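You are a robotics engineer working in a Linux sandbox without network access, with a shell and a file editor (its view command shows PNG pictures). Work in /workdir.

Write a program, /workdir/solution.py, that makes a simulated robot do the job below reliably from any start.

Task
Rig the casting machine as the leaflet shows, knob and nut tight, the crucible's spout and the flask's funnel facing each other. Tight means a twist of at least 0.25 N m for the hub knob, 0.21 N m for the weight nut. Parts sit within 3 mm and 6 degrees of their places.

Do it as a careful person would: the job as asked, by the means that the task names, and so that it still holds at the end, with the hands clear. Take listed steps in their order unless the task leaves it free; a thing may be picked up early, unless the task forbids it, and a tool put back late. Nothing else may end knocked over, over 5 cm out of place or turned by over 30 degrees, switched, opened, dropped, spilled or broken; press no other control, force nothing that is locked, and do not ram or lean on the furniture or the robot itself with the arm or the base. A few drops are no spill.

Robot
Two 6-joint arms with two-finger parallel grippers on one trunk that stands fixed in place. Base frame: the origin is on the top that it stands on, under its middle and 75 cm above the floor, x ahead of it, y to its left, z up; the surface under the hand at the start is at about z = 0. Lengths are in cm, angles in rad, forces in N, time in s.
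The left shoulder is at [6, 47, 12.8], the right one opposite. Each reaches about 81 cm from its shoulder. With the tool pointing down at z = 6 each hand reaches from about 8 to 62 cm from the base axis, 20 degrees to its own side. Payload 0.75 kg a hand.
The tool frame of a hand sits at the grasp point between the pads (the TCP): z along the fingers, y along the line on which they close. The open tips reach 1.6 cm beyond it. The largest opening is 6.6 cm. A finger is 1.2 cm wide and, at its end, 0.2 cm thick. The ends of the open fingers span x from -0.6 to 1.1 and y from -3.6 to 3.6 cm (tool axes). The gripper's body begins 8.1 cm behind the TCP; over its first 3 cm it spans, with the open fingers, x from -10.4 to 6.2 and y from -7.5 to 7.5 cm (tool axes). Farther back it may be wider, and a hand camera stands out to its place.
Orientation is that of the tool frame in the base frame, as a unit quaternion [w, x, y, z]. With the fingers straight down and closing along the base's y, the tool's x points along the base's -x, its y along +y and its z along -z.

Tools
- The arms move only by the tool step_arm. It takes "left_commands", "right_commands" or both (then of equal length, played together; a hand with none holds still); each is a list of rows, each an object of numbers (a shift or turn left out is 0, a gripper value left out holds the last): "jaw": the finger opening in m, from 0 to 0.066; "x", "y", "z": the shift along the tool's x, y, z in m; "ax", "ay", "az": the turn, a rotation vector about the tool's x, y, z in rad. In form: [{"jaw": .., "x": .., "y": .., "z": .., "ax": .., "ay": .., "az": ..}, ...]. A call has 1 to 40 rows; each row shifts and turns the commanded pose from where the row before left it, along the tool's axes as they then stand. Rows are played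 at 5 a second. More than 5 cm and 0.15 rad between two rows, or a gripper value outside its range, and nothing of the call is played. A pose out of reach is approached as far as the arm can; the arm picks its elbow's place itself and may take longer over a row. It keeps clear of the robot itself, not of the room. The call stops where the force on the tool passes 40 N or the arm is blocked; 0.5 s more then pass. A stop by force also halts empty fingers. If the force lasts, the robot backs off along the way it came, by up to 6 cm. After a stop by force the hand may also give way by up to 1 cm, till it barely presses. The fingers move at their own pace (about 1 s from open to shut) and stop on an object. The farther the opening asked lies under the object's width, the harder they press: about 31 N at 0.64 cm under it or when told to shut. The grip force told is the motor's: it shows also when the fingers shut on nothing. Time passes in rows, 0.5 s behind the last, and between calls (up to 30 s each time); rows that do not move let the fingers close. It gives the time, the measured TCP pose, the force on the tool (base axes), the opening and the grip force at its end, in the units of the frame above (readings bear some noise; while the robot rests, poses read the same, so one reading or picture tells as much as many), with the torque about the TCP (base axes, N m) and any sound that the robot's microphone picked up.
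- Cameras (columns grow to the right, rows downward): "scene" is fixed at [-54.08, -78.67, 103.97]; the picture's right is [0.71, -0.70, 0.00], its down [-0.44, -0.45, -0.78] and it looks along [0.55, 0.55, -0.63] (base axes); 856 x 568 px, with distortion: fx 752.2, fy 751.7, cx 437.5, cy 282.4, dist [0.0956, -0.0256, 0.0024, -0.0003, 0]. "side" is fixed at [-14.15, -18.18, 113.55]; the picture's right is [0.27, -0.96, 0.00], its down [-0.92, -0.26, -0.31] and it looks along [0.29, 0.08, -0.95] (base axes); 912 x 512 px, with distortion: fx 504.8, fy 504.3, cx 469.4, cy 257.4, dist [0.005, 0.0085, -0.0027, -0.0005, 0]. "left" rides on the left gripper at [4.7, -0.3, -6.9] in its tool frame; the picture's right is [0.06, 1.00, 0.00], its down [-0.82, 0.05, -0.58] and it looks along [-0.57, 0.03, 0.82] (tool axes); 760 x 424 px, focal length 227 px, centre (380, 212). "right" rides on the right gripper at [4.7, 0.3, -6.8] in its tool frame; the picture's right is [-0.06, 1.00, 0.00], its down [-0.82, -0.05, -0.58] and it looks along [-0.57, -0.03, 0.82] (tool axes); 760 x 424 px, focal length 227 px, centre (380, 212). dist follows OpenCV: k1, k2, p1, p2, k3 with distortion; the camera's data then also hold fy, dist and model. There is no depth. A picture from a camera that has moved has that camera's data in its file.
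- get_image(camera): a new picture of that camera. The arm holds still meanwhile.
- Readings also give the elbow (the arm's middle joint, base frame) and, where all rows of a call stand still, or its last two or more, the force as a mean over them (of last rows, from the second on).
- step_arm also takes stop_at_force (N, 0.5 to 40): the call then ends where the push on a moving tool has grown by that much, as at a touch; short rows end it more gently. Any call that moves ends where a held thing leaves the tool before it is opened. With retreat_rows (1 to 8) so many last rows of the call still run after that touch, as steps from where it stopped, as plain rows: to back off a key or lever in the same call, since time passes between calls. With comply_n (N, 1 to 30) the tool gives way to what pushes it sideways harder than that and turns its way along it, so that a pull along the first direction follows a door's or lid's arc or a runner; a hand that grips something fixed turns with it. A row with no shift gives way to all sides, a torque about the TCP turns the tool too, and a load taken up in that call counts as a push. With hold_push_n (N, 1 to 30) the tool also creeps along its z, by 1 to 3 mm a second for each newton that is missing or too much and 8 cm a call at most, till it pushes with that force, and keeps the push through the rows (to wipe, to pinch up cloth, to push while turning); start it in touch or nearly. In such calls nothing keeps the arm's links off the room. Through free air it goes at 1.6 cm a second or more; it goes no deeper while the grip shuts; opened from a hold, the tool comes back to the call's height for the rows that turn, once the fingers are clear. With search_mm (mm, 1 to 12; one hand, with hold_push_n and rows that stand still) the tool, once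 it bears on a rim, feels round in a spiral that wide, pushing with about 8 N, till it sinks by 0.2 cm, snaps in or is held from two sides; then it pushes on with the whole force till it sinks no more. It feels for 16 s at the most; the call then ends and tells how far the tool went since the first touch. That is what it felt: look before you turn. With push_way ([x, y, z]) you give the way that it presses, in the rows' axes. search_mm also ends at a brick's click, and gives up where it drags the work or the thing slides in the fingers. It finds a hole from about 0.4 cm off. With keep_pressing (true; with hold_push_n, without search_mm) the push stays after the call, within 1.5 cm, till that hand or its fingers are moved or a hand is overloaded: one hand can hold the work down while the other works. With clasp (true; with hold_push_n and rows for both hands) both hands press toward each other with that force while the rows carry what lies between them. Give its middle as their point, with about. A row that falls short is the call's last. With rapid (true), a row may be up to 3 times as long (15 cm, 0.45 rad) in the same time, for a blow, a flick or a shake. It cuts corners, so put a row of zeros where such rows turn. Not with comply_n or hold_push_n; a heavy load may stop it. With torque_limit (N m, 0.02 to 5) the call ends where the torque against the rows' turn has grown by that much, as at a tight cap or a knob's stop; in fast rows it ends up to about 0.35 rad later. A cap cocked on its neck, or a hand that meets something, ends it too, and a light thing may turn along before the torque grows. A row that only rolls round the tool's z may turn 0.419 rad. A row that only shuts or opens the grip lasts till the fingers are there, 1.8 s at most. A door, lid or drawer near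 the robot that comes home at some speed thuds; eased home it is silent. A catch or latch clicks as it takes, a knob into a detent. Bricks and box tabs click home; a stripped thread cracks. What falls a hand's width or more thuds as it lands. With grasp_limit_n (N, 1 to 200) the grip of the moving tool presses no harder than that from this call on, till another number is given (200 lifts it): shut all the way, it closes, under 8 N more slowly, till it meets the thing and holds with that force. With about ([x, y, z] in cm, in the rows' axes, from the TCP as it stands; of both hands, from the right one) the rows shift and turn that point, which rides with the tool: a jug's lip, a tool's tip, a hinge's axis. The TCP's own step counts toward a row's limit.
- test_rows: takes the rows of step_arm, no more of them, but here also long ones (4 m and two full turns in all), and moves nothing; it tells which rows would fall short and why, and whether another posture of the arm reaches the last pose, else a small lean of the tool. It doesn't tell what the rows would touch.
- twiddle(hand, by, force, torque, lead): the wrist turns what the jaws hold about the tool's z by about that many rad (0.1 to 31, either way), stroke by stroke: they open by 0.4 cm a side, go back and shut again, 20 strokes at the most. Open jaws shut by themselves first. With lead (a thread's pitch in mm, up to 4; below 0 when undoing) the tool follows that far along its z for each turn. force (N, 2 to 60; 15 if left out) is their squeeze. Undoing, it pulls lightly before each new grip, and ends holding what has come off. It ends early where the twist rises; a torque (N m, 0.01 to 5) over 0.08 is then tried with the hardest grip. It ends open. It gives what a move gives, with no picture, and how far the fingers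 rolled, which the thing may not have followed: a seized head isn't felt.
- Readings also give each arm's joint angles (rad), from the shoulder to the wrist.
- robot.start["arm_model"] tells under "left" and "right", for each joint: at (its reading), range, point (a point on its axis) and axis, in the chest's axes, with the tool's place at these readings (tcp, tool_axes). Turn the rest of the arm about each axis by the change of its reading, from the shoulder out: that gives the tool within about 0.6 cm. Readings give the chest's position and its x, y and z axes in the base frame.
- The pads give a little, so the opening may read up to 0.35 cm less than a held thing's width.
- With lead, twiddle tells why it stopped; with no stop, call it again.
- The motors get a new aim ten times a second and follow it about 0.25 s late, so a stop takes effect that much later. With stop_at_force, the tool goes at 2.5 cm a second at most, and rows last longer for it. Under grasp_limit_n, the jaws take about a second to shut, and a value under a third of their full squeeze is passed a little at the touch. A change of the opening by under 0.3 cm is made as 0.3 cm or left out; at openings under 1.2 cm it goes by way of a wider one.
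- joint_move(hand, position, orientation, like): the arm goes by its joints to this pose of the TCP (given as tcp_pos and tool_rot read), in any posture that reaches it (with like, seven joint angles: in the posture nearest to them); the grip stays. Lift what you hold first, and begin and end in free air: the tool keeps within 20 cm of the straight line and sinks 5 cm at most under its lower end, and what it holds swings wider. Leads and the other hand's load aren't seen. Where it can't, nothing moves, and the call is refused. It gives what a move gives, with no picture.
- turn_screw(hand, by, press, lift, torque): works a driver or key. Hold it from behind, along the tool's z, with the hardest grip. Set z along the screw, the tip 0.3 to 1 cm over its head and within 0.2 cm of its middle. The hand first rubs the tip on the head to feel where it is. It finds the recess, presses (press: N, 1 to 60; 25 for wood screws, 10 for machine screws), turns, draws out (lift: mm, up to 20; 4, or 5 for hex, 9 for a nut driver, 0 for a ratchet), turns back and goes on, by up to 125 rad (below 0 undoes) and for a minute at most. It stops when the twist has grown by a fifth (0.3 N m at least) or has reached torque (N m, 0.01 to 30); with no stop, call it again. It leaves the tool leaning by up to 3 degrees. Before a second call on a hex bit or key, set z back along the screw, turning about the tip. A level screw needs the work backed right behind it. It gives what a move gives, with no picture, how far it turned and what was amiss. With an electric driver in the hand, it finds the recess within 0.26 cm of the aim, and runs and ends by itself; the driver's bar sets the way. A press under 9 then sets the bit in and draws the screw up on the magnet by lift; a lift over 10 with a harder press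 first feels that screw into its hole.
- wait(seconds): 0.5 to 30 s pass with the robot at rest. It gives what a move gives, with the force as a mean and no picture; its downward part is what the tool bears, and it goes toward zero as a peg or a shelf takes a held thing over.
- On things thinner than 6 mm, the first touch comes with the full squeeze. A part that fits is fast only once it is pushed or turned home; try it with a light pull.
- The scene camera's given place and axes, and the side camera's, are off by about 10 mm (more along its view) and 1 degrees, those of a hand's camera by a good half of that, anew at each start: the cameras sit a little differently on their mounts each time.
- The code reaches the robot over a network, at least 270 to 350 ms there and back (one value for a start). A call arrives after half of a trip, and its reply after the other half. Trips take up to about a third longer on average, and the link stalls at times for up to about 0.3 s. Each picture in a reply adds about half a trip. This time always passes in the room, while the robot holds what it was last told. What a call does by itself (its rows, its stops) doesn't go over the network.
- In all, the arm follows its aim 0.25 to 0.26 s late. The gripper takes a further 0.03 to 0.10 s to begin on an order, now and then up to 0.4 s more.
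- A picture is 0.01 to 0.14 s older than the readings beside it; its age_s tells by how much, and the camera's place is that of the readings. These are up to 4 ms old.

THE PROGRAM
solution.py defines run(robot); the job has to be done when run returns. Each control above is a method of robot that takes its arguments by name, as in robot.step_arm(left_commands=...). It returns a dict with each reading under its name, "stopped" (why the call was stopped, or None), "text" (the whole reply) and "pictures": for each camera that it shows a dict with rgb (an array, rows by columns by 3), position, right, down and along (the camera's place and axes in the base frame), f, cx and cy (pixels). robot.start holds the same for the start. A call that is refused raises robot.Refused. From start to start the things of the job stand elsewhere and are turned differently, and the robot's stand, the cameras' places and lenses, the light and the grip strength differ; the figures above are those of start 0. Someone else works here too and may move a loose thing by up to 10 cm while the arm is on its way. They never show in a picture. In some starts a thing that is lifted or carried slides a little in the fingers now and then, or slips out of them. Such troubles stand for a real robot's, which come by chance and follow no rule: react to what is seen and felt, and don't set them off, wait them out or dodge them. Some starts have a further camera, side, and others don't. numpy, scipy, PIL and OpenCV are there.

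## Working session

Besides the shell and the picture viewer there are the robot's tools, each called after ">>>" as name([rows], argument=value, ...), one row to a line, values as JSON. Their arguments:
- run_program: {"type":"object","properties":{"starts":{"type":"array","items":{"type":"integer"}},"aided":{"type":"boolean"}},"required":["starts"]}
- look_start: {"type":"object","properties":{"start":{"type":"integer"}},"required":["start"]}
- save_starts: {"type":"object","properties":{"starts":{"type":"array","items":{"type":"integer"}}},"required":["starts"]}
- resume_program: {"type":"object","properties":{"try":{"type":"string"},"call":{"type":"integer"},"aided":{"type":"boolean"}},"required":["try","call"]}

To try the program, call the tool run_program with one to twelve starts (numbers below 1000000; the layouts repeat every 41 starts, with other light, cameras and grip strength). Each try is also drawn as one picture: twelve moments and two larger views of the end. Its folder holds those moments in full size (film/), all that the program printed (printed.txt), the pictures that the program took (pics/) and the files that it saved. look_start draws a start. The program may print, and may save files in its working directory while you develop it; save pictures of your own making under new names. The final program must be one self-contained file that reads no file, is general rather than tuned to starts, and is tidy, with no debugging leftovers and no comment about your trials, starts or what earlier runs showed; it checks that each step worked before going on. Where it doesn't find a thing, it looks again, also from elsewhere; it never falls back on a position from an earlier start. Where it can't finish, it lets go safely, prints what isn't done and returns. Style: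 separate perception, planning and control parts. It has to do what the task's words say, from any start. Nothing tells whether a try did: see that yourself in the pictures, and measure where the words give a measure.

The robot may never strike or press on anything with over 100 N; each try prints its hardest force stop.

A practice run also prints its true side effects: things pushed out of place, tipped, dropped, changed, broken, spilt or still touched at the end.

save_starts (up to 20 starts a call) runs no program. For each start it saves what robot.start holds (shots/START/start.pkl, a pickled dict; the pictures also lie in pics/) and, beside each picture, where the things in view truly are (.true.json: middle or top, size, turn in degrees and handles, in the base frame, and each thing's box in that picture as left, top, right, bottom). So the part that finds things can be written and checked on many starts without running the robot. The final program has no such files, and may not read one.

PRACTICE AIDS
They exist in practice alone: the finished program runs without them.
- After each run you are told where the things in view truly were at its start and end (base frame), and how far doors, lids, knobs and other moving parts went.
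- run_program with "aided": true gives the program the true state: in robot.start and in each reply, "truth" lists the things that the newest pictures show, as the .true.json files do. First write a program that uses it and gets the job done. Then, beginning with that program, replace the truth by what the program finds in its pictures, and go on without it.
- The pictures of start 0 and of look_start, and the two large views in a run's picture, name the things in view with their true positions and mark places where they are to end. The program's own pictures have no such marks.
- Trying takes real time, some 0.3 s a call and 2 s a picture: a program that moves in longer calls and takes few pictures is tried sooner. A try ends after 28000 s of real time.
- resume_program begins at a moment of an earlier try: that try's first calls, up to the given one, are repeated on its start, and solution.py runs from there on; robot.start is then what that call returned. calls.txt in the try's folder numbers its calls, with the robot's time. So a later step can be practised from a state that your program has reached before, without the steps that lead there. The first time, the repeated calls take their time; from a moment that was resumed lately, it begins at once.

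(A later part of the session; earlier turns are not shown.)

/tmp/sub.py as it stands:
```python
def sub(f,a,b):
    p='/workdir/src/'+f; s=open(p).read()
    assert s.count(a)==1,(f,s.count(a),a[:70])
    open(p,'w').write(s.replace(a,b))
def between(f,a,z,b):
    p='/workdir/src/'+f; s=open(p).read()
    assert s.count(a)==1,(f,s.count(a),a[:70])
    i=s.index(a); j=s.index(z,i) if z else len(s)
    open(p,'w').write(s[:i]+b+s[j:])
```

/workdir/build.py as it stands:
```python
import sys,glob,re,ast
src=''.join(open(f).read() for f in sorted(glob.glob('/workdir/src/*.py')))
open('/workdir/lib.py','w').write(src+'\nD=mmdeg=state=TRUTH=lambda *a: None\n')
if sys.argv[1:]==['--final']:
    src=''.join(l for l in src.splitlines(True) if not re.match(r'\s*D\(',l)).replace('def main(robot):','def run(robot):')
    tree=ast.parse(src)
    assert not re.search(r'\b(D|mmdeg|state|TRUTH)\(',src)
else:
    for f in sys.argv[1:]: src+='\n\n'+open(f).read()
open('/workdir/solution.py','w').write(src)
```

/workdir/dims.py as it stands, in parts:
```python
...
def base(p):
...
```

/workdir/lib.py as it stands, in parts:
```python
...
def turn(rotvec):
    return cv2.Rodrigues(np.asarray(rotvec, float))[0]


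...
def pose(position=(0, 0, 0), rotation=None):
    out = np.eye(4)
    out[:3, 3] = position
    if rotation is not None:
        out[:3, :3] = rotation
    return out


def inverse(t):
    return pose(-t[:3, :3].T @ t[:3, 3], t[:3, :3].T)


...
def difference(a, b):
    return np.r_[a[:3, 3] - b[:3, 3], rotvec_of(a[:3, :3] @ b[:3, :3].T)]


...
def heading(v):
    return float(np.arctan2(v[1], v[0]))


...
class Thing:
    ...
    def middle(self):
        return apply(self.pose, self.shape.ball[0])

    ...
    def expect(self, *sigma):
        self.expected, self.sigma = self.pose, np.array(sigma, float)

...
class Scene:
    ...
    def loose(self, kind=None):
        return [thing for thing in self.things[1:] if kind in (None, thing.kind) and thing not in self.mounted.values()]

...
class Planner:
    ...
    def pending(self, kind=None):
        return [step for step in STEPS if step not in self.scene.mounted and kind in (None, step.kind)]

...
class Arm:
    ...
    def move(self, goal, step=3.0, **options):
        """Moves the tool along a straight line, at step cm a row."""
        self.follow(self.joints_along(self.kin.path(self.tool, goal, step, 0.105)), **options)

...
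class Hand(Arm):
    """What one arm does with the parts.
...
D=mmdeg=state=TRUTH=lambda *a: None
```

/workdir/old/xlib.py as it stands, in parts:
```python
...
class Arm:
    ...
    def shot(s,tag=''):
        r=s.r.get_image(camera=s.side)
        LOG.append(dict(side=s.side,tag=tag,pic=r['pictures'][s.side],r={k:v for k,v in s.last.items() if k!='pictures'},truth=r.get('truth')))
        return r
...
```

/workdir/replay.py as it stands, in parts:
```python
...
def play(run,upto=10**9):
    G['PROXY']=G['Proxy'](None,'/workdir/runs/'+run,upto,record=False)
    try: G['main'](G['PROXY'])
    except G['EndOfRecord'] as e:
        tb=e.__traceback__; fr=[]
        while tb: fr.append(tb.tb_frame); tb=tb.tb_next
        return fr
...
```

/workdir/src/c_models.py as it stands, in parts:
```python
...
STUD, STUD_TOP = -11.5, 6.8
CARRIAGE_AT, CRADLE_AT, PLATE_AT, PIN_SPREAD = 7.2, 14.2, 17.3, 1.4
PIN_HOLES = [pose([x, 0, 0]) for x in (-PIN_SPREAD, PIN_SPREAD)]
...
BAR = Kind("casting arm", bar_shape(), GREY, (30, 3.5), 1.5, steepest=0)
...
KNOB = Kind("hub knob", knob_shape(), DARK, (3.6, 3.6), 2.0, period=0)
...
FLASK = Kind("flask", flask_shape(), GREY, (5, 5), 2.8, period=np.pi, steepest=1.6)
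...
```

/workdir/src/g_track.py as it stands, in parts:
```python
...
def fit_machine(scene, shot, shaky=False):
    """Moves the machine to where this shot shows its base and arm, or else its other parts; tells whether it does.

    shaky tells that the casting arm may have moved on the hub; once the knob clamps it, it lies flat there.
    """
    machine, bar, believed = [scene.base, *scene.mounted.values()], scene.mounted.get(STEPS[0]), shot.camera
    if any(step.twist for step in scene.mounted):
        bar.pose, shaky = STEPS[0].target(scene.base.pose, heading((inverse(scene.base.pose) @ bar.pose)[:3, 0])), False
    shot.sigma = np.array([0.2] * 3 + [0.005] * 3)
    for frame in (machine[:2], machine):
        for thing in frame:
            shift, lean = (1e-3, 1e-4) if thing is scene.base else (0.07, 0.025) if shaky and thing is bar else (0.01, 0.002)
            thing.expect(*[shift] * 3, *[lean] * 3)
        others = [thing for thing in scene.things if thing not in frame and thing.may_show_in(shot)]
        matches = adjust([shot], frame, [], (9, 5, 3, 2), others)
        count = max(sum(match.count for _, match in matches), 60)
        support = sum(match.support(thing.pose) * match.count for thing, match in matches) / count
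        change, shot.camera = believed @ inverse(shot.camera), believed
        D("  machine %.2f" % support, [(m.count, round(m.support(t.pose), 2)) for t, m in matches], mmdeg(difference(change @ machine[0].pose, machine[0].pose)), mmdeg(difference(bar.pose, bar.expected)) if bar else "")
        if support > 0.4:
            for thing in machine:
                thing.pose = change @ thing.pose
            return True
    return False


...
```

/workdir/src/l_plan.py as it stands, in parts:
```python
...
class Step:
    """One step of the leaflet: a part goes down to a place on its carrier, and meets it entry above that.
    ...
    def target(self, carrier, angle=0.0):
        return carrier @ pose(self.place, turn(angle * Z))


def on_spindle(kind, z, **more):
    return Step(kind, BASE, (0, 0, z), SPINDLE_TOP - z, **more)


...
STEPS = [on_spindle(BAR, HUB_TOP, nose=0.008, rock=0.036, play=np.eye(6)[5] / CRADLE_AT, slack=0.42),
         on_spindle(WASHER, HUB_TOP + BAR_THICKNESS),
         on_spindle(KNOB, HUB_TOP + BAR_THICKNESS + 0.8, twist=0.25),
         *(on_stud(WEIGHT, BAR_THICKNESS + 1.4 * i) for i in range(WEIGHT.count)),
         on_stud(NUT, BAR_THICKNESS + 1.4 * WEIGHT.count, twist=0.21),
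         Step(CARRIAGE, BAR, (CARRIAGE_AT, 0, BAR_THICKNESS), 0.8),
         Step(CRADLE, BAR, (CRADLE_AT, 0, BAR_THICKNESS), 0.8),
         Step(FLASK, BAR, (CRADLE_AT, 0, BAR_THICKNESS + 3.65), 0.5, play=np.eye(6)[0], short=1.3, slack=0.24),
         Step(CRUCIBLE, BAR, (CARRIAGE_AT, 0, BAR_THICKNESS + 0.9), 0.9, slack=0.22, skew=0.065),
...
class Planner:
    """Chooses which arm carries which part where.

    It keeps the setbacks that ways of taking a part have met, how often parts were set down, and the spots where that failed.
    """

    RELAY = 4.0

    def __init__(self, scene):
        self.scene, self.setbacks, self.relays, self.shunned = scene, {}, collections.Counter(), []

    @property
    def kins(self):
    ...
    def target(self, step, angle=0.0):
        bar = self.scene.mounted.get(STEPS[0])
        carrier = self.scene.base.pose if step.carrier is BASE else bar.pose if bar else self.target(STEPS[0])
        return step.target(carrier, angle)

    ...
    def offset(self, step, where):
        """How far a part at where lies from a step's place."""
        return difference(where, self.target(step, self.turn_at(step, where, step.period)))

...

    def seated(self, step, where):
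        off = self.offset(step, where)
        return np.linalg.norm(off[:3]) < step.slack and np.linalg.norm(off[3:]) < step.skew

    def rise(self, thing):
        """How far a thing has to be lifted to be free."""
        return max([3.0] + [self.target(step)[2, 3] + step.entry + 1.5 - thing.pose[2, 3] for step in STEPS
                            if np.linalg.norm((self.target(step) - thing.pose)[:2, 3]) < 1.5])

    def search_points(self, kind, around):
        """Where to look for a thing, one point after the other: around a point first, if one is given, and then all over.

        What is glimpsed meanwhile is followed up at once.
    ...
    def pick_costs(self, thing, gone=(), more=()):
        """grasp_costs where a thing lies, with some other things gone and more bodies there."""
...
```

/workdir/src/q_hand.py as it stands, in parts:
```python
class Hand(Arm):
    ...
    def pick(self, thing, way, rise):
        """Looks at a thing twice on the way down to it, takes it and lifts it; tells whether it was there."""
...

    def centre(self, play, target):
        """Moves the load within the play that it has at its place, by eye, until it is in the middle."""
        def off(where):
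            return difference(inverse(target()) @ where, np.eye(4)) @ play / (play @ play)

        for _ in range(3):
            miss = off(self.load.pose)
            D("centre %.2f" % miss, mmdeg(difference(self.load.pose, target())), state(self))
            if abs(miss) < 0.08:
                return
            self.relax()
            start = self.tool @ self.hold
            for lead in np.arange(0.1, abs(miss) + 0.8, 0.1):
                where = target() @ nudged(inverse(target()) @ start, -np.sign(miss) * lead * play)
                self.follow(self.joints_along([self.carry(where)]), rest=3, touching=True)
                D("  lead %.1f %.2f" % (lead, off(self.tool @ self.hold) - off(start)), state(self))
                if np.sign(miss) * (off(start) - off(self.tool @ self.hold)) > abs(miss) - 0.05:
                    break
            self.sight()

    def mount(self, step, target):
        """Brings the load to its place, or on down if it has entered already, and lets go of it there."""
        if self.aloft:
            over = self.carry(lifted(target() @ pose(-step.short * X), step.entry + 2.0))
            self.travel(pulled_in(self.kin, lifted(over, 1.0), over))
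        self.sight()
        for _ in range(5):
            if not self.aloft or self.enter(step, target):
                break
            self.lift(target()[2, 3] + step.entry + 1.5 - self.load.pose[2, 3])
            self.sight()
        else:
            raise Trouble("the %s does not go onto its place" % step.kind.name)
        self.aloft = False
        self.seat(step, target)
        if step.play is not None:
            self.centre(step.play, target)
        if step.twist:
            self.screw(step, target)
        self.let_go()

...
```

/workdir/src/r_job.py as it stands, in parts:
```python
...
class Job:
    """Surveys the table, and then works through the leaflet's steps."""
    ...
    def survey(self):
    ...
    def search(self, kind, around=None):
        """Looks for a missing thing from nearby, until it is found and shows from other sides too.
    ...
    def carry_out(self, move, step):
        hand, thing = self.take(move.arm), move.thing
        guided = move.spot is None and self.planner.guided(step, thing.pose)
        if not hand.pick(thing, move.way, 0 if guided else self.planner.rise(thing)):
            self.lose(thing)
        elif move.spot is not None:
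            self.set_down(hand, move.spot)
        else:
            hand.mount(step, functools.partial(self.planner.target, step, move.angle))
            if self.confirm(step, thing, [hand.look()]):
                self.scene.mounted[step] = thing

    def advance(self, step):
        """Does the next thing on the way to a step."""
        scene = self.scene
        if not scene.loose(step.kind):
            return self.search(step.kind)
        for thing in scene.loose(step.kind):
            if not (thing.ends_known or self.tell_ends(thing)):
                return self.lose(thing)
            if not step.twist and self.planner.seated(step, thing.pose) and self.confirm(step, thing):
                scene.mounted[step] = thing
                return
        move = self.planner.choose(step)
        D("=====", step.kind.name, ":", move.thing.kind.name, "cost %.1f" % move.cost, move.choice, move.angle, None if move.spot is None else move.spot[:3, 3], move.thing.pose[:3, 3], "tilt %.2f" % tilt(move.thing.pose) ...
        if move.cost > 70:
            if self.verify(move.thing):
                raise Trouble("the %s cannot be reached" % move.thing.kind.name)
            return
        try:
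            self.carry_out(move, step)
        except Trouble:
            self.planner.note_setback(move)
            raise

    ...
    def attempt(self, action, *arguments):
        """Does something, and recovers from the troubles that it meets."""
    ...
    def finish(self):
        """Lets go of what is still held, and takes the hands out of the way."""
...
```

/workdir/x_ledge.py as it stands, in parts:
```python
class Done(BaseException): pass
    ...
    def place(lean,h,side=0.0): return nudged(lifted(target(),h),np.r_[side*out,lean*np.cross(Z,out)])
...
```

```bash
cd /workdir && cp -r src old/src_v1 && cat > /tmp/e.py <<'E'
from sub import *
between('g_track.py','    shaky tells that the casting arm may have moved','        others = [thing for thing in scene.things if thing not in frame','''    shaky tells that the casting arm may have moved on the hub; once the knob clamps it, it lies flat there.
    Until then the machine is kept turned as it was surveyed, since one shot of the round base hardly tells that.
    """
    machine = [scene.base, *(scene.mounted[step] for step in STEPS if step in scene.mounted)]
    bar, believed, clamped = scene.mounted.get(STEPS[0]), shot.camera, any(step.twist for step in scene.mounted)
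    if clamped:
        bar.pose, shaky = STEPS[0].target(scene.base.pose, heading((inverse(scene.base.pose) @ bar.pose)[:3, 0])), False
    shot.sigma = np.array([0.2, 0.2, 0.2, 0.005, 0.005, 0.005 if clamped else 0.0003])
    for frame in (machine[:2], machine):
        for thing in frame:
            shift, lean = (1e-3, 1e-4) if thing is scene.base else (0.07, 0.025) if shaky and thing is bar else (0.01, 0.002)
            thing.expect(shift, shift, shift, lean, lean, 0.02 if thing is bar and not clamped else lean)
''')
sub('l_plan.py','''        return carrier @ pose(self.place, turn(angle * Z))
''','''        return carrier @ pose(self.place, turn(angle * Z))

    def astray(self, where, target):
        """How far a part at where has moved from the middle of its play."""
        return 0.0 if self.play is None else difference(inverse(target) @ where, np.eye(4)) @ self.play / (self.play @ self.play)
''')
sub('l_plan.py','Step(FLASK, BAR, (CRADLE_AT, 0,','Step(FLASK, BAR, (FLASK_AT, 0,')
sub('c_models.py','CARRIAGE_AT, CRADLE_AT, PLATE_AT, PIN_SPREAD = 7.2, 14.2, 17.3, 1.4','CARRIAGE_AT, CRADLE_AT, FLASK_AT, PLATE_AT, PIN_SPREAD = 7.2, 14.2, 14.25, 17.3, 1.4')
sub('l_plan.py','''    It keeps the setbacks that ways of taking a part have met, how often parts were set down, and the spots where that failed.
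''','''    It keeps the setbacks that ways of taking a part have met, how often parts were set down, the spots where that failed,
    and how often a part was taken anew at its place.
''')
sub('l_plan.py','''        self.scene, self.setbacks, self.relays, self.shunned = scene, {}, collections.Counter(), []
''','''        self.scene, self.setbacks, self.relays, self.shunned = scene, {}, collections.Counter(), []
        self.retakes = collections.Counter()
''')
between('l_plan.py','    def seated(self, step, where):','    def rise(self, thing):','''    def seated(self, step, where):
        """Whether a part at where is home; the more often it was taken anew, the more of its play it may use."""
        off = self.offset(step, where)
        return (np.linalg.norm(off[:3]) < step.slack and np.linalg.norm(off[3:]) < step.skew
                and abs(step.astray(where, self.target(step))) < 0.2 + 0.1 * self.retakes[step])

    def clamps_askew(self, step):
        """Whether a step would clamp the casting arm off its place, though it is still free to be taken anew."""
        bar = self.scene.mounted.get(STEPS[0])
        return step.kind is KNOB and not self.seated(STEPS[0], bar.pose) and self.pick_costs(bar).min() < 2 * self.RELAY

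''')
between('q_hand.py','    def centre(self, play, target):','        for _ in range(3):\n            miss = off','''    def centre(self, step, target):
        """Moves the load within the play that it has at its place, by eye, until it is in the middle."""
        def off(where):
            return step.astray(where, target())

''')
sub('q_hand.py','* lead * play)','* lead * step.play)')
sub('q_hand.py','''        if step.play is not None:
            self.centre(step.play, target)
''','''        self.centre(step, target)
''')
sub('r_job.py','''        if not hand.pick(thing, move.way''','''        self.planner.retakes[step] += guided
        if not hand.pick(thing, move.way''')
sub('r_job.py','''            return self.search(step.kind)
        for thing in scene.loose(step.kind):''','''            return self.search(step.kind)
        if self.planner.clamps_askew(step):
            D("askew", step.kind.name, STEPS[0].astray(scene.mounted[STEPS[0]].pose, self.planner.target(STEPS[0])))
            del scene.mounted[STEPS[0]]
            return
        for thing in scene.loose(step.kind):''')
E
cat sub.py; ./py /tmp/e.py; diff -r old/src_v1 src | head -120
```

```text
def sub(f,a,b):
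    p='/workdir/src/'+f; s=open(p).read()
    assert s.count(a)==1,(f,s.count(a),a[:70])
    open(p,'w').write(s.replace(a,b))
def between(f,a,z,b):
    p='/workdir/src/'+f; s=open(p).read()
    assert s.count(a)==1,(f,s.count(a),a[:70])
    i=s.index(a); j=s.index(z,i) if z else len(s)
    open(p,'w').write(s[:i]+b+s[j:])
diff -r old/src_v1/c_models.py src/c_models.py
14c14
< CARRIAGE_AT, CRADLE_AT, PLATE_AT, PIN_SPREAD = 7.2, 14.2, 17.3, 1.4
---
> CARRIAGE_AT, CRADLE_AT, FLASK_AT, PLATE_AT, PIN_SPREAD = 7.2, 14.2, 14.25, 17.3, 1.4
diff -r old/src_v1/g_track.py src/g_track.py
51a52
>     Until then the machine is kept turned as it was surveyed, since one shot of the round base hardly tells that.
53,54c54,56
<     machine, bar, believed = [scene.base, *scene.mounted.values()], scene.mounted.get(STEPS[0]), shot.camera
<     if any(step.twist for step in scene.mounted):
---
>     machine = [scene.base, *(scene.mounted[step] for step in STEPS if step in scene.mounted)]
>     bar, believed, clamped = scene.mounted.get(STEPS[0]), shot.camera, any(step.twist for step in scene.mounted)
>     if clamped:
56c58
<     shot.sigma = np.array([0.2] * 3 + [0.005] * 3)
---
>     shot.sigma = np.array([0.2, 0.2, 0.2, 0.005, 0.005, 0.005 if clamped else 0.0003])
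60c62
<             thing.expect(*[shift] * 3, *[lean] * 3)
---
>             thing.expect(shift, shift, shift, lean, lean, 0.02 if thing is bar and not clamped else lean)
diff -r old/src_v1/l_plan.py src/l_plan.py
118a119,122
>     def astray(self, where, target):
>         """How far a part at where has moved from the middle of its play."""
>         return 0.0 if self.play is None else difference(inverse(target) @ where, np.eye(4)) @ self.play / (self.play @ self.play)
> 
135c139
<          Step(FLASK, BAR, (CRADLE_AT, 0, BAR_THICKNESS + 3.65), 0.5, play=np.eye(6)[0], short=1.3, slack=0.24),
---
>          Step(FLASK, BAR, (FLASK_AT, 0, BAR_THICKNESS + 3.65), 0.5, play=np.eye(6)[0], short=1.3, slack=0.24),
213c217,218
<     It keeps the setbacks that ways of taking a part have met, how often parts were set down, and the spots where that failed.
---
>     It keeps the setbacks that ways of taking a part have met, how often parts were set down, the spots where that failed,
>     and how often a part was taken anew at its place.
219a225
>         self.retakes = collections.Counter()
263a270
>         """Whether a part at where is home; the more often it was taken anew, the more of its play it may use."""
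265c272,278
<         return np.linalg.norm(off[:3]) < step.slack and np.linalg.norm(off[3:]) < step.skew
---
>         return (np.linalg.norm(off[:3]) < step.slack and np.linalg.norm(off[3:]) < step.skew
>                 and abs(step.astray(where, self.target(step))) < 0.2 + 0.1 * self.retakes[step])
> 
>     def clamps_askew(self, step):
>         """Whether a step would clamp the casting arm off its place, though it is still free to be taken anew."""
>         bar = self.scene.mounted.get(STEPS[0])
>         return step.kind is KNOB and not self.seated(STEPS[0], bar.pose) and self.pick_costs(bar).min() < 2 * self.RELAY
diff -r old/src_v1/q_hand.py src/q_hand.py
211c211
<     def centre(self, play, target):
---
>     def centre(self, step, target):
214c214
<             return difference(inverse(target()) @ where, np.eye(4)) @ play / (play @ play)
---
>             return step.astray(where, target())
224c224
<                 where = target() @ nudged(inverse(target()) @ start, -np.sign(miss) * lead * play)
---
>                 where = target() @ nudged(inverse(target()) @ start, -np.sign(miss) * lead * step.play)
246,247c246
<         if step.play is not None:
<             self.centre(step.play, target)
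---
>         self.centre(step, target)
diff -r old/src_v1/r_job.py src/r_job.py
154a155
>         self.planner.retakes[step] += guided
168a170,173
>         if self.planner.clamps_askew(step):
>             D("askew", step.kind.name, STEPS[0].astray(scene.mounted[STEPS[0]].pose, self.planner.target(STEPS[0])))
>             del scene.mounted[STEPS[0]]
>             return
```

```bash
cd /workdir && cat > /tmp/e.py <<'E'
from sub import *
sub('g_track.py','''    machine = [scene.base, *(scene.mounted[step] for step in STEPS if step in scene.mounted)]
    bar, believed, clamped = scene.mounted.get(STEPS[0]), shot.camera, any(step.twist for step in scene.mounted)
''','''    machine, bar, believed = [scene.base, *scene.mounted.values()], scene.mounted.get(STEPS[0]), shot.camera
    clamped = any(step.twist for step in scene.mounted)
''')
sub('r_job.py','''            del scene.mounted[STEPS[0]]
            return
''','''            return scene.mounted.clear()
''')
E
./py /tmp/e.py; cat > x_skew.py <<'E'
_centre=Hand.centre; FIRST=[1]
def centre(self,step,target):
    if step.kind is BAR and FIRST:
        FIRST.pop(); way=1 if self.scene.base.pose[0,3]>35 else -1
        return _centre(self,step,lambda: target()@pose(rotation=turn(way*0.027*Z)))
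    _centre(self,step,target)
Hand.centre=centre
def main(robot):
    job=Job(robot); job.survey()
    tries=0; job.planner.retakes[STEPS[0]]=9
    while STEPS[3] not in job.scene.mounted and tries<30:
        if STEPS[1] in job.scene.mounted and job.planner.retakes[STEPS[0]]>8: job.planner.retakes[STEPS[0]]=0
        job.attempt(job.advance,job.planner.pending()[0]); tries+=1
    job.finish()
E
python3 build.py x_dev.py x_skew.py
```

```text
(no output)
```

>>> run_program(starts=[148,150,109,140,113,117], aided=true)

```text
start 148: the program ran to its end; ended at 1282 s after 484 calls; force stops 0; side effects: none; picture: runs/055_start148/film.png
truly, at the start (base frame, cm): casting arm middle [20.8, -5.8, 4.9], turned 83.0 degrees; thick washer middle [20.2, 23.5, 0.4], turned -172.0 degrees; counterweight middle [34.1, 17.4, 0.7], turned -74.0 degrees; counterweight middle [44.3, 15.3, 0.7], turned -109.0 degrees; counterweight middle [65.1, 29.9, 0.7], turned -72.0 degrees; stop rod middle [46.8, 32.1, 6.0], turned -96.0 degrees; flask cradle middle [25.7, -32.4, 1.4], turned 66.0 degrees; plaster flask middle [47.4, 10.4, 2.5], turned 169.0 degrees; crucible carriage middle [42.4, -14.1, 0.9], turned 96.0 degrees; crucible middle [32.1, -9.1, 1.9], turned 25.0 degrees; hub knob middle [45.8, 42.6, 1.1], turned -5.0 degrees; weight nut middle [22.0, 16.8, 0.8], turned -142.0 degrees; flask chock middle [34.5, -23.0, 1.2], turned -90.0 degrees; arm rest middle [22.3, 0.2, 0.6], turned -91.0 degrees; casting machine leaflet middle [61.6, 3.0, 13.3], turned -92.0 degrees; weight board middle [36.4, 29.7, 1.5], turned -96.0 degrees
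truly, at the end (base frame, cm): casting arm middle [37.5, -0.3, 9.9], turned -90.0 degrees; thick washer middle [37.5, 1.5, 7.8], turned 110.0 degrees; counterweight middle [34.1, 17.4, 0.7], turned -74.0 degrees; counterweight middle [37.5, 13.0, 8.1], turned -66.0 degrees; counterweight middle [65.1, 29.9, 0.7], turned -72.0 degrees; stop rod middle [46.8, 32.1, 6.0], turned -96.0 degrees; flask cradle middle [25.7, -32.4, 1.4], turned 66.0 degrees; plaster flask middle [12.5, -8.9, 2.5], turned 14.0 degrees; crucible carriage middle [47.4, -26.5, 0.9], turned 59.0 degrees; crucible middle [32.1, -9.1, 1.9], turned 25.0 degrees; hub knob middle [37.5, 1.5, 9.3], turned 75.0 degrees; weight nut middle [22.0, 16.8, 0.8], turned -142.0 degrees; stepped stick middle [37.0, -51.5, 8.0], turned -90.0 degrees; end knob middle [29.5, -51.5, 2.0], turned -90.0 degrees; stick board middle [33.5, -51.5, 1.0], turned -90.0 degrees; weight board middle [36.4, 29.7, 1.5], turned -96.0 degrees
Not mounted: weight, weight, weight nut, carriage, cradle, flask, crucible, stop rod
calls 484 cpu 85 MB 318

start 150: the program ran to its end; ended at 907 s after 379 calls; force stops 0; side effects: none; picture: runs/055_start150/film.png
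truly, at the start (base frame, cm): casting arm middle [22.9, 0.6, 4.9], turned -89.0 degrees; thick washer middle [12.5, -2.5, 0.4], turned -122.0 degrees; counterweight middle [35.4, 46.3, 0.7], turned 169.0 degrees; counterweight middle [46.8, 6.9, 0.7], turned 37.0 degrees; counterweight middle [27.3, 27.5, 1.7], turned 63.0 degrees; stop rod middle [46.7, 33.3, 6.0], turned -87.0 degrees; flask cradle middle [31.0, -8.0, 1.4], turned -145.0 degrees; plaster flask middle [49.5, -9.1, 2.5], turned 63.0 degrees; crucible carriage middle [40.7, -31.4, 0.9], turned 92.0 degrees; crucible middle [6.3, -15.2, 1.9], turned -48.0 degrees; hub knob middle [33.5, 16.0, 1.1], turned 100.0 degrees; weight nut middle [55.7, 41.2, 0.8], turned 137.0 degrees; flask chock middle [34.5, -23.0, 1.2], turned -90.0 degrees; arm rest middle [22.9, 0.6, 0.6], turned -89.0 degrees; casting machine leaflet middle [61.9, 1.5, 13.3], turned -90.0 degrees; weight board middle [37.0, 29.2, 1.5], turned -87.0 degrees
truly, at the end (base frame, cm): casting arm middle [37.5, -0.3, 9.9], turned -90.0 degrees; thick washer middle [37.5, 1.5, 7.8], turned 141.0 degrees; counterweight middle [37.5, 13.1, 8.1], turned 9.0 degrees; counterweight middle [46.8, 6.9, 0.7], turned 37.0 degrees; counterweight middle [27.3, 27.5, 1.7], turned 63.0 degrees; stop rod middle [46.7, 33.3, 6.0], turned -87.0 degrees; flask cradle middle [31.0, -8.0, 1.4], turned -145.0 degrees; plaster flask middle [49.5, -9.1, 2.5], turned 63.0 degrees; crucible carriage middle [40.7, -31.4, 0.9], turned 92.0 degrees; crucible middle [6.3, -15.2, 1.9], turned -48.0 degrees; hub knob middle [37.5, 1.5, 9.3], turned -133.0 degrees; weight nut middle [55.7, 41.2, 0.8], turned 137.0 degrees; stepped stick middle [37.0, -51.5,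 8.0], turned -90.0 degrees; end knob middle [29.5, -51.5, 2.0], turned -90.0 degrees; stick board middle [33.5, -51.5, 1.0], turned -90.0 degrees; weight board middle [37.0, 29.2, 1.5], turned -87.0 degrees
Not mounted: weight, weight, weight nut, carriage, cradle, flask, crucible, stop rod
calls 379 cpu 45 MB 268

start 109: the program ran to its end; ended at 955 s after 395 calls; force stops 0; side effects: none; picture: runs/055_start109/film.png
truly, at the start (base frame, cm): casting arm middle [22.9, 0.6, 4.9], turned -89.0 degrees; thick washer middle [12.5, -2.5, 0.4], turned -122.0 degrees; counterweight middle [35.4, 46.3, 0.7], turned 169.0 degrees; counterweight middle [46.8, 6.9, 0.7], turned 37.0 degrees; counterweight middle [27.3, 27.5, 1.7], turned 63.0 degrees; stop rod middle [46.7, 33.3, 6.0], turned -87.0 degrees; flask cradle middle [31.0, -8.0, 1.4], turned -145.0 degrees; plaster flask middle [49.5, -9.1, 2.5], turned 63.0 degrees; crucible carriage middle [40.7, -31.4, 0.9], turned 92.0 degrees; crucible middle [6.3, -15.2, 1.9], turned -48.0 degrees; hub knob middle [33.5, 16.1, 1.1], turned 100.0 degrees; weight nut middle [55.7, 41.2, 0.8], turned 137.0 degrees; flask chock middle [34.5, -23.0, 1.2], turned -90.0 degrees; arm rest middle [22.9, 0.6, 0.6], turned -89.0 degrees; weight board middle [36.9, 29.2, 1.5], turned -87.0 degrees; casting machine leaflet middle [61.9, 1.5, 13.3], turned -90.0 degrees
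truly, at the end (base frame, cm): casting arm middle [37.5, -0.3, 9.9], turned -90.0 degrees; thick washer middle [37.5, 1.5, 7.8], turned 155.0 degrees; counterweight middle [35.4, 46.3, 0.7], turned 169.0 degrees; counterweight middle [46.8, 6.9, 0.7], turned 37.0 degrees; counterweight middle [37.5, 13.1, 8.1], turned -12.0 degrees; stop rod middle [46.7, 33.3, 6.0], turned -87.0 degrees; flask cradle middle [31.0, -8.0, 1.4], turned -145.0 degrees; plaster flask middle [49.5, -9.1, 2.5], turned 63.0 degrees; crucible carriage middle [40.7, -31.4, 0.9], turned 92.0 degrees; crucible middle [6.3, -15.2, 1.9], turned -48.0 degrees; hub knob middle [37.5, 1.5, 9.3], turned 24.0 degrees; weight nut middle [55.7, 41.2, 0.8], turned 137.0 degrees; stepped stick middle [37.0, -51.5, 8.0], turned -90.0 degrees; end knob middle [29.5, -51.5, 2.0], turned -90.0 degrees; stick board middle [33.5, -51.5, 1.0], turned -90.0 degrees; weight board middle [36.9, 29.2, 1.5], turned -87.0 degrees
Not mounted: weight, weight, weight nut, carriage, cradle, flask, crucible, stop rod
calls 395 cpu 47 MB 268

start 140: the program ran to its end; ended at 1083 s after 418 calls; force stops 0; side effects: none; picture: runs/055_start140/film.png
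truly, at the start (base frame, cm): casting arm middle [23.6, 8.6, 4.7], turned -98.0 degrees; thick washer middle [42.7, 52.9, 0.4], turned -128.0 degrees; counterweight middle [7.4, 19.6, 0.7], turned -141.0 degrees; counterweight middle [25.6, 29.3, 0.7], turned -92.0 degrees; counterweight middle [37.1, 23.1, 0.7], turned 107.0 degrees; stop rod middle [40.5, 42.0, 6.0], turned -90.0 degrees; flask cradle middle [22.1, -22.7, 1.4], turned 140.0 degrees; plaster flask middle [11.6, -19.2, 2.5], turned 63.0 degrees; crucible carriage middle [38.4, -5.3, 0.9], turned -155.0 degrees; crucible middle [33.0, -24.1, 1.9], turned -61.0 degrees; hub knob middle [4.9, 28.0, 1.1], turned 17.0 degrees; weight nut middle [52.9, 39.5, 0.8], turned -144.0 degrees; flask chock middle [29.5, -13.0, 1.2], turned -90.0 degrees; arm rest middle [18.0, 11.5, 0.6], turned -90.0 degrees; casting machine leaflet middle [54.7, 9.8, 13.3], turned -91.0 degrees; weight board middle [30.5, 38.5, 1.5], turned -90.0 degrees
truly, at the end (base frame, cm): casting arm middle [32.5, 9.7, 9.9], turned -90.0 degrees; thick washer middle [32.5, 11.5, 7.8], turned 129.0 degrees; counterweight middle [7.4, 19.6, 0.7], turned -141.0 degrees; counterweight middle [25.6, 29.3, 0.7], turned -92.0 degrees; counterweight middle [32.5, 23.0, 8.1], turned -8.0 degrees; stop rod middle [40.5, 42.0, 6.0], turned -90.0 degrees; flask cradle middle [22.1, -22.7, 1.4], turned 140.0 degrees; plaster flask middle [11.6, -19.2, 2.5], turned 63.0 degrees; crucible carriage middle [19.7, -13.6, 0.9], turned -60.0 degrees; crucible middle [33.0, -24.1, 1.9], turned -61.0 degrees; hub knob middle [32.5, 11.5, 9.3], turned -136.0 degrees; weight nut middle [52.9, 39.5, 0.8], turned -144.0 degrees; stepped stick middle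 [32.0, -41.5, 8.0], turned -90.0 degrees; end knob middle [24.5, -41.5, 2.0], turned -90.0 degrees; stick board middle [28.5, -41.5, 1.0], turned -90.0 degrees; weight board middle [30.5, 38.5, 1.5], turned -90.0 degrees
Not mounted: weight, weight, weight nut, carriage, cradle, flask, crucible, stop rod
calls 418 cpu 60 MB 276

start 113: the program ran to its end; ended at 1036 s after 430 calls; force stops 0; side effects: none; picture: runs/055_start113/film.png
truly, at the start (base frame, cm): casting arm middle [18.4, -15.5, 3.7], turned -179.0 degrees; thick washer middle [30.0, -6.4, 0.4], turned 55.0 degrees; counterweight middle [10.6, 16.8, 0.7], turned -155.0 degrees; counterweight middle [44.9, 12.7, 0.7], turned 9.0 degrees; counterweight middle [45.9, 23.5, 1.7], turned 78.0 degrees; stop rod middle [44.2, 32.9, 6.0], turned -83.0 degrees; flask cradle middle [44.3, -23.0, 1.4], turned -123.0 degrees; plaster flask middle [8.9, -25.7, 2.5], turned 36.0 degrees; crucible carriage middle [23.7, -30.6, 0.9], turned 6.0 degrees; crucible middle [43.2, -6.9, 1.9], turned -165.0 degrees; hub knob middle [35.9, 47.3, 1.1], turned 94.0 degrees; weight nut middle [15.1, 31.1, 0.8], turned 66.0 degrees; flask chock middle [34.5, -23.0, 1.2], turned -90.0 degrees; arm rest middle [23.0, 1.5, 0.6], turned -90.0 degrees; weight board middle [34.7, 28.2, 1.5], turned -83.0 degrees; casting machine leaflet middle [60.1, -1.7, 13.3], turned -90.0 degrees
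truly, at the end (base frame, cm): casting arm middle [37.5, -0.3, 9.9], turned -90.0 degrees; thick washer middle [37.4, 1.5, 7.8], turned -157.0 degrees; counterweight middle [10.6, 16.8, 0.7], turned -155.0 degrees; counterweight middle [37.5, 13.0, 8.1], turned 174.0 degrees; counterweight middle [45.9, 23.5, 1.7], turned 78.0 degrees; stop rod middle [44.2, 32.9, 6.0], turned -83.0 degrees; flask cradle middle [44.3, -23.0, 1.4], turned -123.0 degrees; plaster flask middle [8.9, -25.7, 2.5], turned 36.0 degrees; crucible carriage middle [23.7, -30.6, 0.9], turned 6.0 degrees; crucible middle [53.3, -33.3, 1.9], turned 0.0 degrees; hub knob middle [37.5, 1.5, 9.3], turned 143.0 degrees; weight nut middle [15.1, 31.1, 0.8], turned 66.0 degrees; stepped stick middle [37.0, -51.5, 8.0], turned -90.0 degrees; end knob middle [29.5, -51.5, 2.0], turned -90.0 degrees; stick board middle [33.5, -51.5, 1.0], turned -90.0 degrees; weight board middle [34.7, 28.2, 1.5], turned -83.0 degrees
Not mounted: weight, weight, weight nut, carriage, cradle, flask, crucible, stop rod
calls 430 cpu 51 MB 275

start 117: the program ran to its end; ended at 1100 s after 452 calls; force stops 0; side effects: none; picture: runs/055_start117/film.png
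truly, at the start (base frame, cm): casting arm middle [17.2, -3.3, 4.1], turned -85.0 degrees; thick washer middle [46.2, 5.6, 0.4], turned -14.0 degrees; counterweight middle [39.3, 9.7, 0.7], turned 40.0 degrees; counterweight middle [18.7, 33.7, 0.7], turned -157.0 degrees; counterweight middle [30.1, 18.3, 1.7], turned -10.0 degrees; stop rod middle [45.5, 27.0, 6.0], turned -90.0 degrees; flask cradle middle [35.6, -19.4, 1.4], turned 4.0 degrees; plaster flask middle [26.3, -35.8, 2.5], turned 79.0 degrees; crucible carriage middle [14.2, -24.6, 0.9], turned -176.0 degrees; crucible middle [44.4, -24.6, 1.9], turned -87.0 degrees; hub knob middle [6.8, 15.9, 1.1], turned 97.0 degrees; weight nut middle [48.1, 11.0, 0.8], turned 170.0 degrees; flask chock middle [34.5, -28.0, 1.2], turned -90.0 degrees; arm rest middle [22.6, -3.0, 0.6], turned -85.0 degrees; weight board middle [35.5, 23.5, 1.5], turned -90.0 degrees; casting machine leaflet middle [61.9, -3.5, 13.3], turned -90.0 degrees
truly, at the end (base frame, cm): casting arm middle [37.5, -5.3, 9.9], turned -90.0 degrees; thick washer middle [37.5, -3.5, 7.8], turned 36.0 degrees; counterweight middle [39.3, 9.7, 0.7], turned 40.0 degrees; counterweight middle [18.7, 33.7, 0.7], turned -157.0 degrees; counterweight middle [37.4, 8.0, 8.1], turned -96.0 degrees; stop rod middle [45.5, 27.0, 6.0], turned -90.0 degrees; flask cradle middle [42.1, -38.7, 1.4], turned -1.0 degrees; plaster flask middle [26.3, -35.8, 2.5], turned 79.0 degrees; crucible carriage middle [14.2, -24.6, 0.9], turned -176.0 degrees; crucible middle [44.4, -24.6, 1.9], turned -87.0 degrees; hub knob middle [37.5, -3.5, 9.3], turned -112.0 degrees; weight nut middle [48.1, 11.0, 0.8], turned 170.0 degrees; stepped stick middle [37.0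, -56.5, 8.0], turned -90.0 degrees; end knob middle [29.5, -56.5, 2.0], turned -90.0 degrees; stick board middle [33.5, -56.5, 1.0], turned -90.0 degrees; flask chock middle [34.5, -28.0, 1.2], turned -90.0 degrees
Trouble: the right arm does not reach that far
Not mounted: weight, weight, weight nut, carriage, cradle, flask, crucible, stop rod
calls 452 cpu 54 MB 269
```

```bash
cd /workdir && ls src && grep -c askew runs/055_*/log.txt; wc -l src/*.py final_v1.py
```

```text
a_head.py
b1_shape.py
b2_kinematics.py
c_models.py
d_view.py
e_scene.py
f_find.py
g_track.py
l_plan.py
p_arm.py
q_hand.py
r_job.py
runs/055_start109/log.txt:1
runs/055_start113/log.txt:1
runs/055_start117/log.txt:1
runs/055_start140/log.txt:1
runs/055_start148/log.txt:1
runs/055_start150/log.txt:1
   115 src/a_head.py
   143 src/b1_shape.py
    96 src/b2_kinematics.py
   214 src/c_models.py
   370 src/d_view.py
    36 src/e_scene.py
   329 src/f_find.py
   108 src/g_track.py
   535 src/l_plan.py
   157 src/p_arm.py
   302 src/q_hand.py
   252 src/r_job.py
  2611 final_v1.py
  5268 total
```

```bash
cd /workdir && grep -n askew runs/055_*/log.txt | head -20; diff -r old/src_v1 src | head -300
```

```text
runs/055_start109/log.txt:140:[132] askew hub knob 0.40549242617672726
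runs/055_start113/log.txt:202:[206] askew hub knob 0.34804814412567736
runs/055_start117/log.txt:205:[200] askew hub knob 0.3060622738414085
runs/055_start140/log.txt:218:[218] askew hub knob -0.4149215715525205
runs/055_start148/log.txt:229:[225] askew hub knob 0.4221185878107041
runs/055_start150/log.txt:150:[144] askew hub knob 0.4633283919918045
diff -r old/src_v1/c_models.py src/c_models.py
14c14
< CARRIAGE_AT, CRADLE_AT, PLATE_AT, PIN_SPREAD = 7.2, 14.2, 17.3, 1.4
---
> CARRIAGE_AT, CRADLE_AT, FLASK_AT, PLATE_AT, PIN_SPREAD = 7.2, 14.2, 14.25, 17.3, 1.4
diff -r old/src_v1/g_track.py src/g_track.py
51a52
>     Until then the machine is kept turned as it was surveyed, since one shot of the round base hardly tells that.
54c55,56
<     if any(step.twist for step in scene.mounted):
---
>     clamped = any(step.twist for step in scene.mounted)
>     if clamped:
56c58
<     shot.sigma = np.array([0.2] * 3 + [0.005] * 3)
---
>     shot.sigma = np.array([0.2, 0.2, 0.2, 0.005, 0.005, 0.005 if clamped else 0.0003])
60c62
<             thing.expect(*[shift] * 3, *[lean] * 3)
---
>             thing.expect(shift, shift, shift, lean, lean, 0.02 if thing is bar and not clamped else lean)
diff -r old/src_v1/l_plan.py src/l_plan.py
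118a119,122
>     def astray(self, where, target):
>         """How far a part at where has moved from the middle of its play."""
>         return 0.0 if self.play is None else difference(inverse(target) @ where, np.eye(4)) @ self.play / (self.play @ self.play)
> 
135c139
<          Step(FLASK, BAR, (CRADLE_AT, 0, BAR_THICKNESS + 3.65), 0.5, play=np.eye(6)[0], short=1.3, slack=0.24),
---
>          Step(FLASK, BAR, (FLASK_AT, 0, BAR_THICKNESS + 3.65), 0.5, play=np.eye(6)[0], short=1.3, slack=0.24),
213c217,218
<     It keeps the setbacks that ways of taking a part have met, how often parts were set down, and the spots where that failed.
---
>     It keeps the setbacks that ways of taking a part have met, how often parts were set down, the spots where that failed,
>     and how often a part was taken anew at its place.
219a225
>         self.retakes = collections.Counter()
263a270
>         """Whether a part at where is home; the more often it was taken anew, the more of its play it may use."""
265c272,278
<         return np.linalg.norm(off[:3]) < step.slack and np.linalg.norm(off[3:]) < step.skew
---
>         return (np.linalg.norm(off[:3]) < step.slack and np.linalg.norm(off[3:]) < step.skew
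>                 and abs(step.astray(where, self.target(step))) < 0.2 + 0.1 * self.retakes[step])
> 
>     def clamps_askew(self, step):
>         """Whether a step would clamp the casting arm off its place, though it is still free to be taken anew."""
>         bar = self.scene.mounted.get(STEPS[0])
>         return step.kind is KNOB and not self.seated(STEPS[0], bar.pose) and self.pick_costs(bar).min() < 2 * self.RELAY
diff -r old/src_v1/q_hand.py src/q_hand.py
211c211
<     def centre(self, play, target):
---
>     def centre(self, step, target):
214c214
<             return difference(inverse(target()) @ where, np.eye(4)) @ play / (play @ play)
---
>             return step.astray(where, target())
224c224
<                 where = target() @ nudged(inverse(target()) @ start, -np.sign(miss) * lead * play)
---
>                 where = target() @ nudged(inverse(target()) @ start, -np.sign(miss) * lead * step.play)
246,247c246
<         if step.play is not None:
<             self.centre(step.play, target)
---
>         self.centre(step, target)
diff -r old/src_v1/r_job.py src/r_job.py
154a155
>         self.planner.retakes[step] += guided
168a170,172
>         if self.planner.clamps_askew(step):
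>             D("askew", step.kind.name, STEPS[0].astray(scene.mounted[STEPS[0]].pose, self.planner.target(STEPS[0])))
>             return scene.mounted.clear()
```

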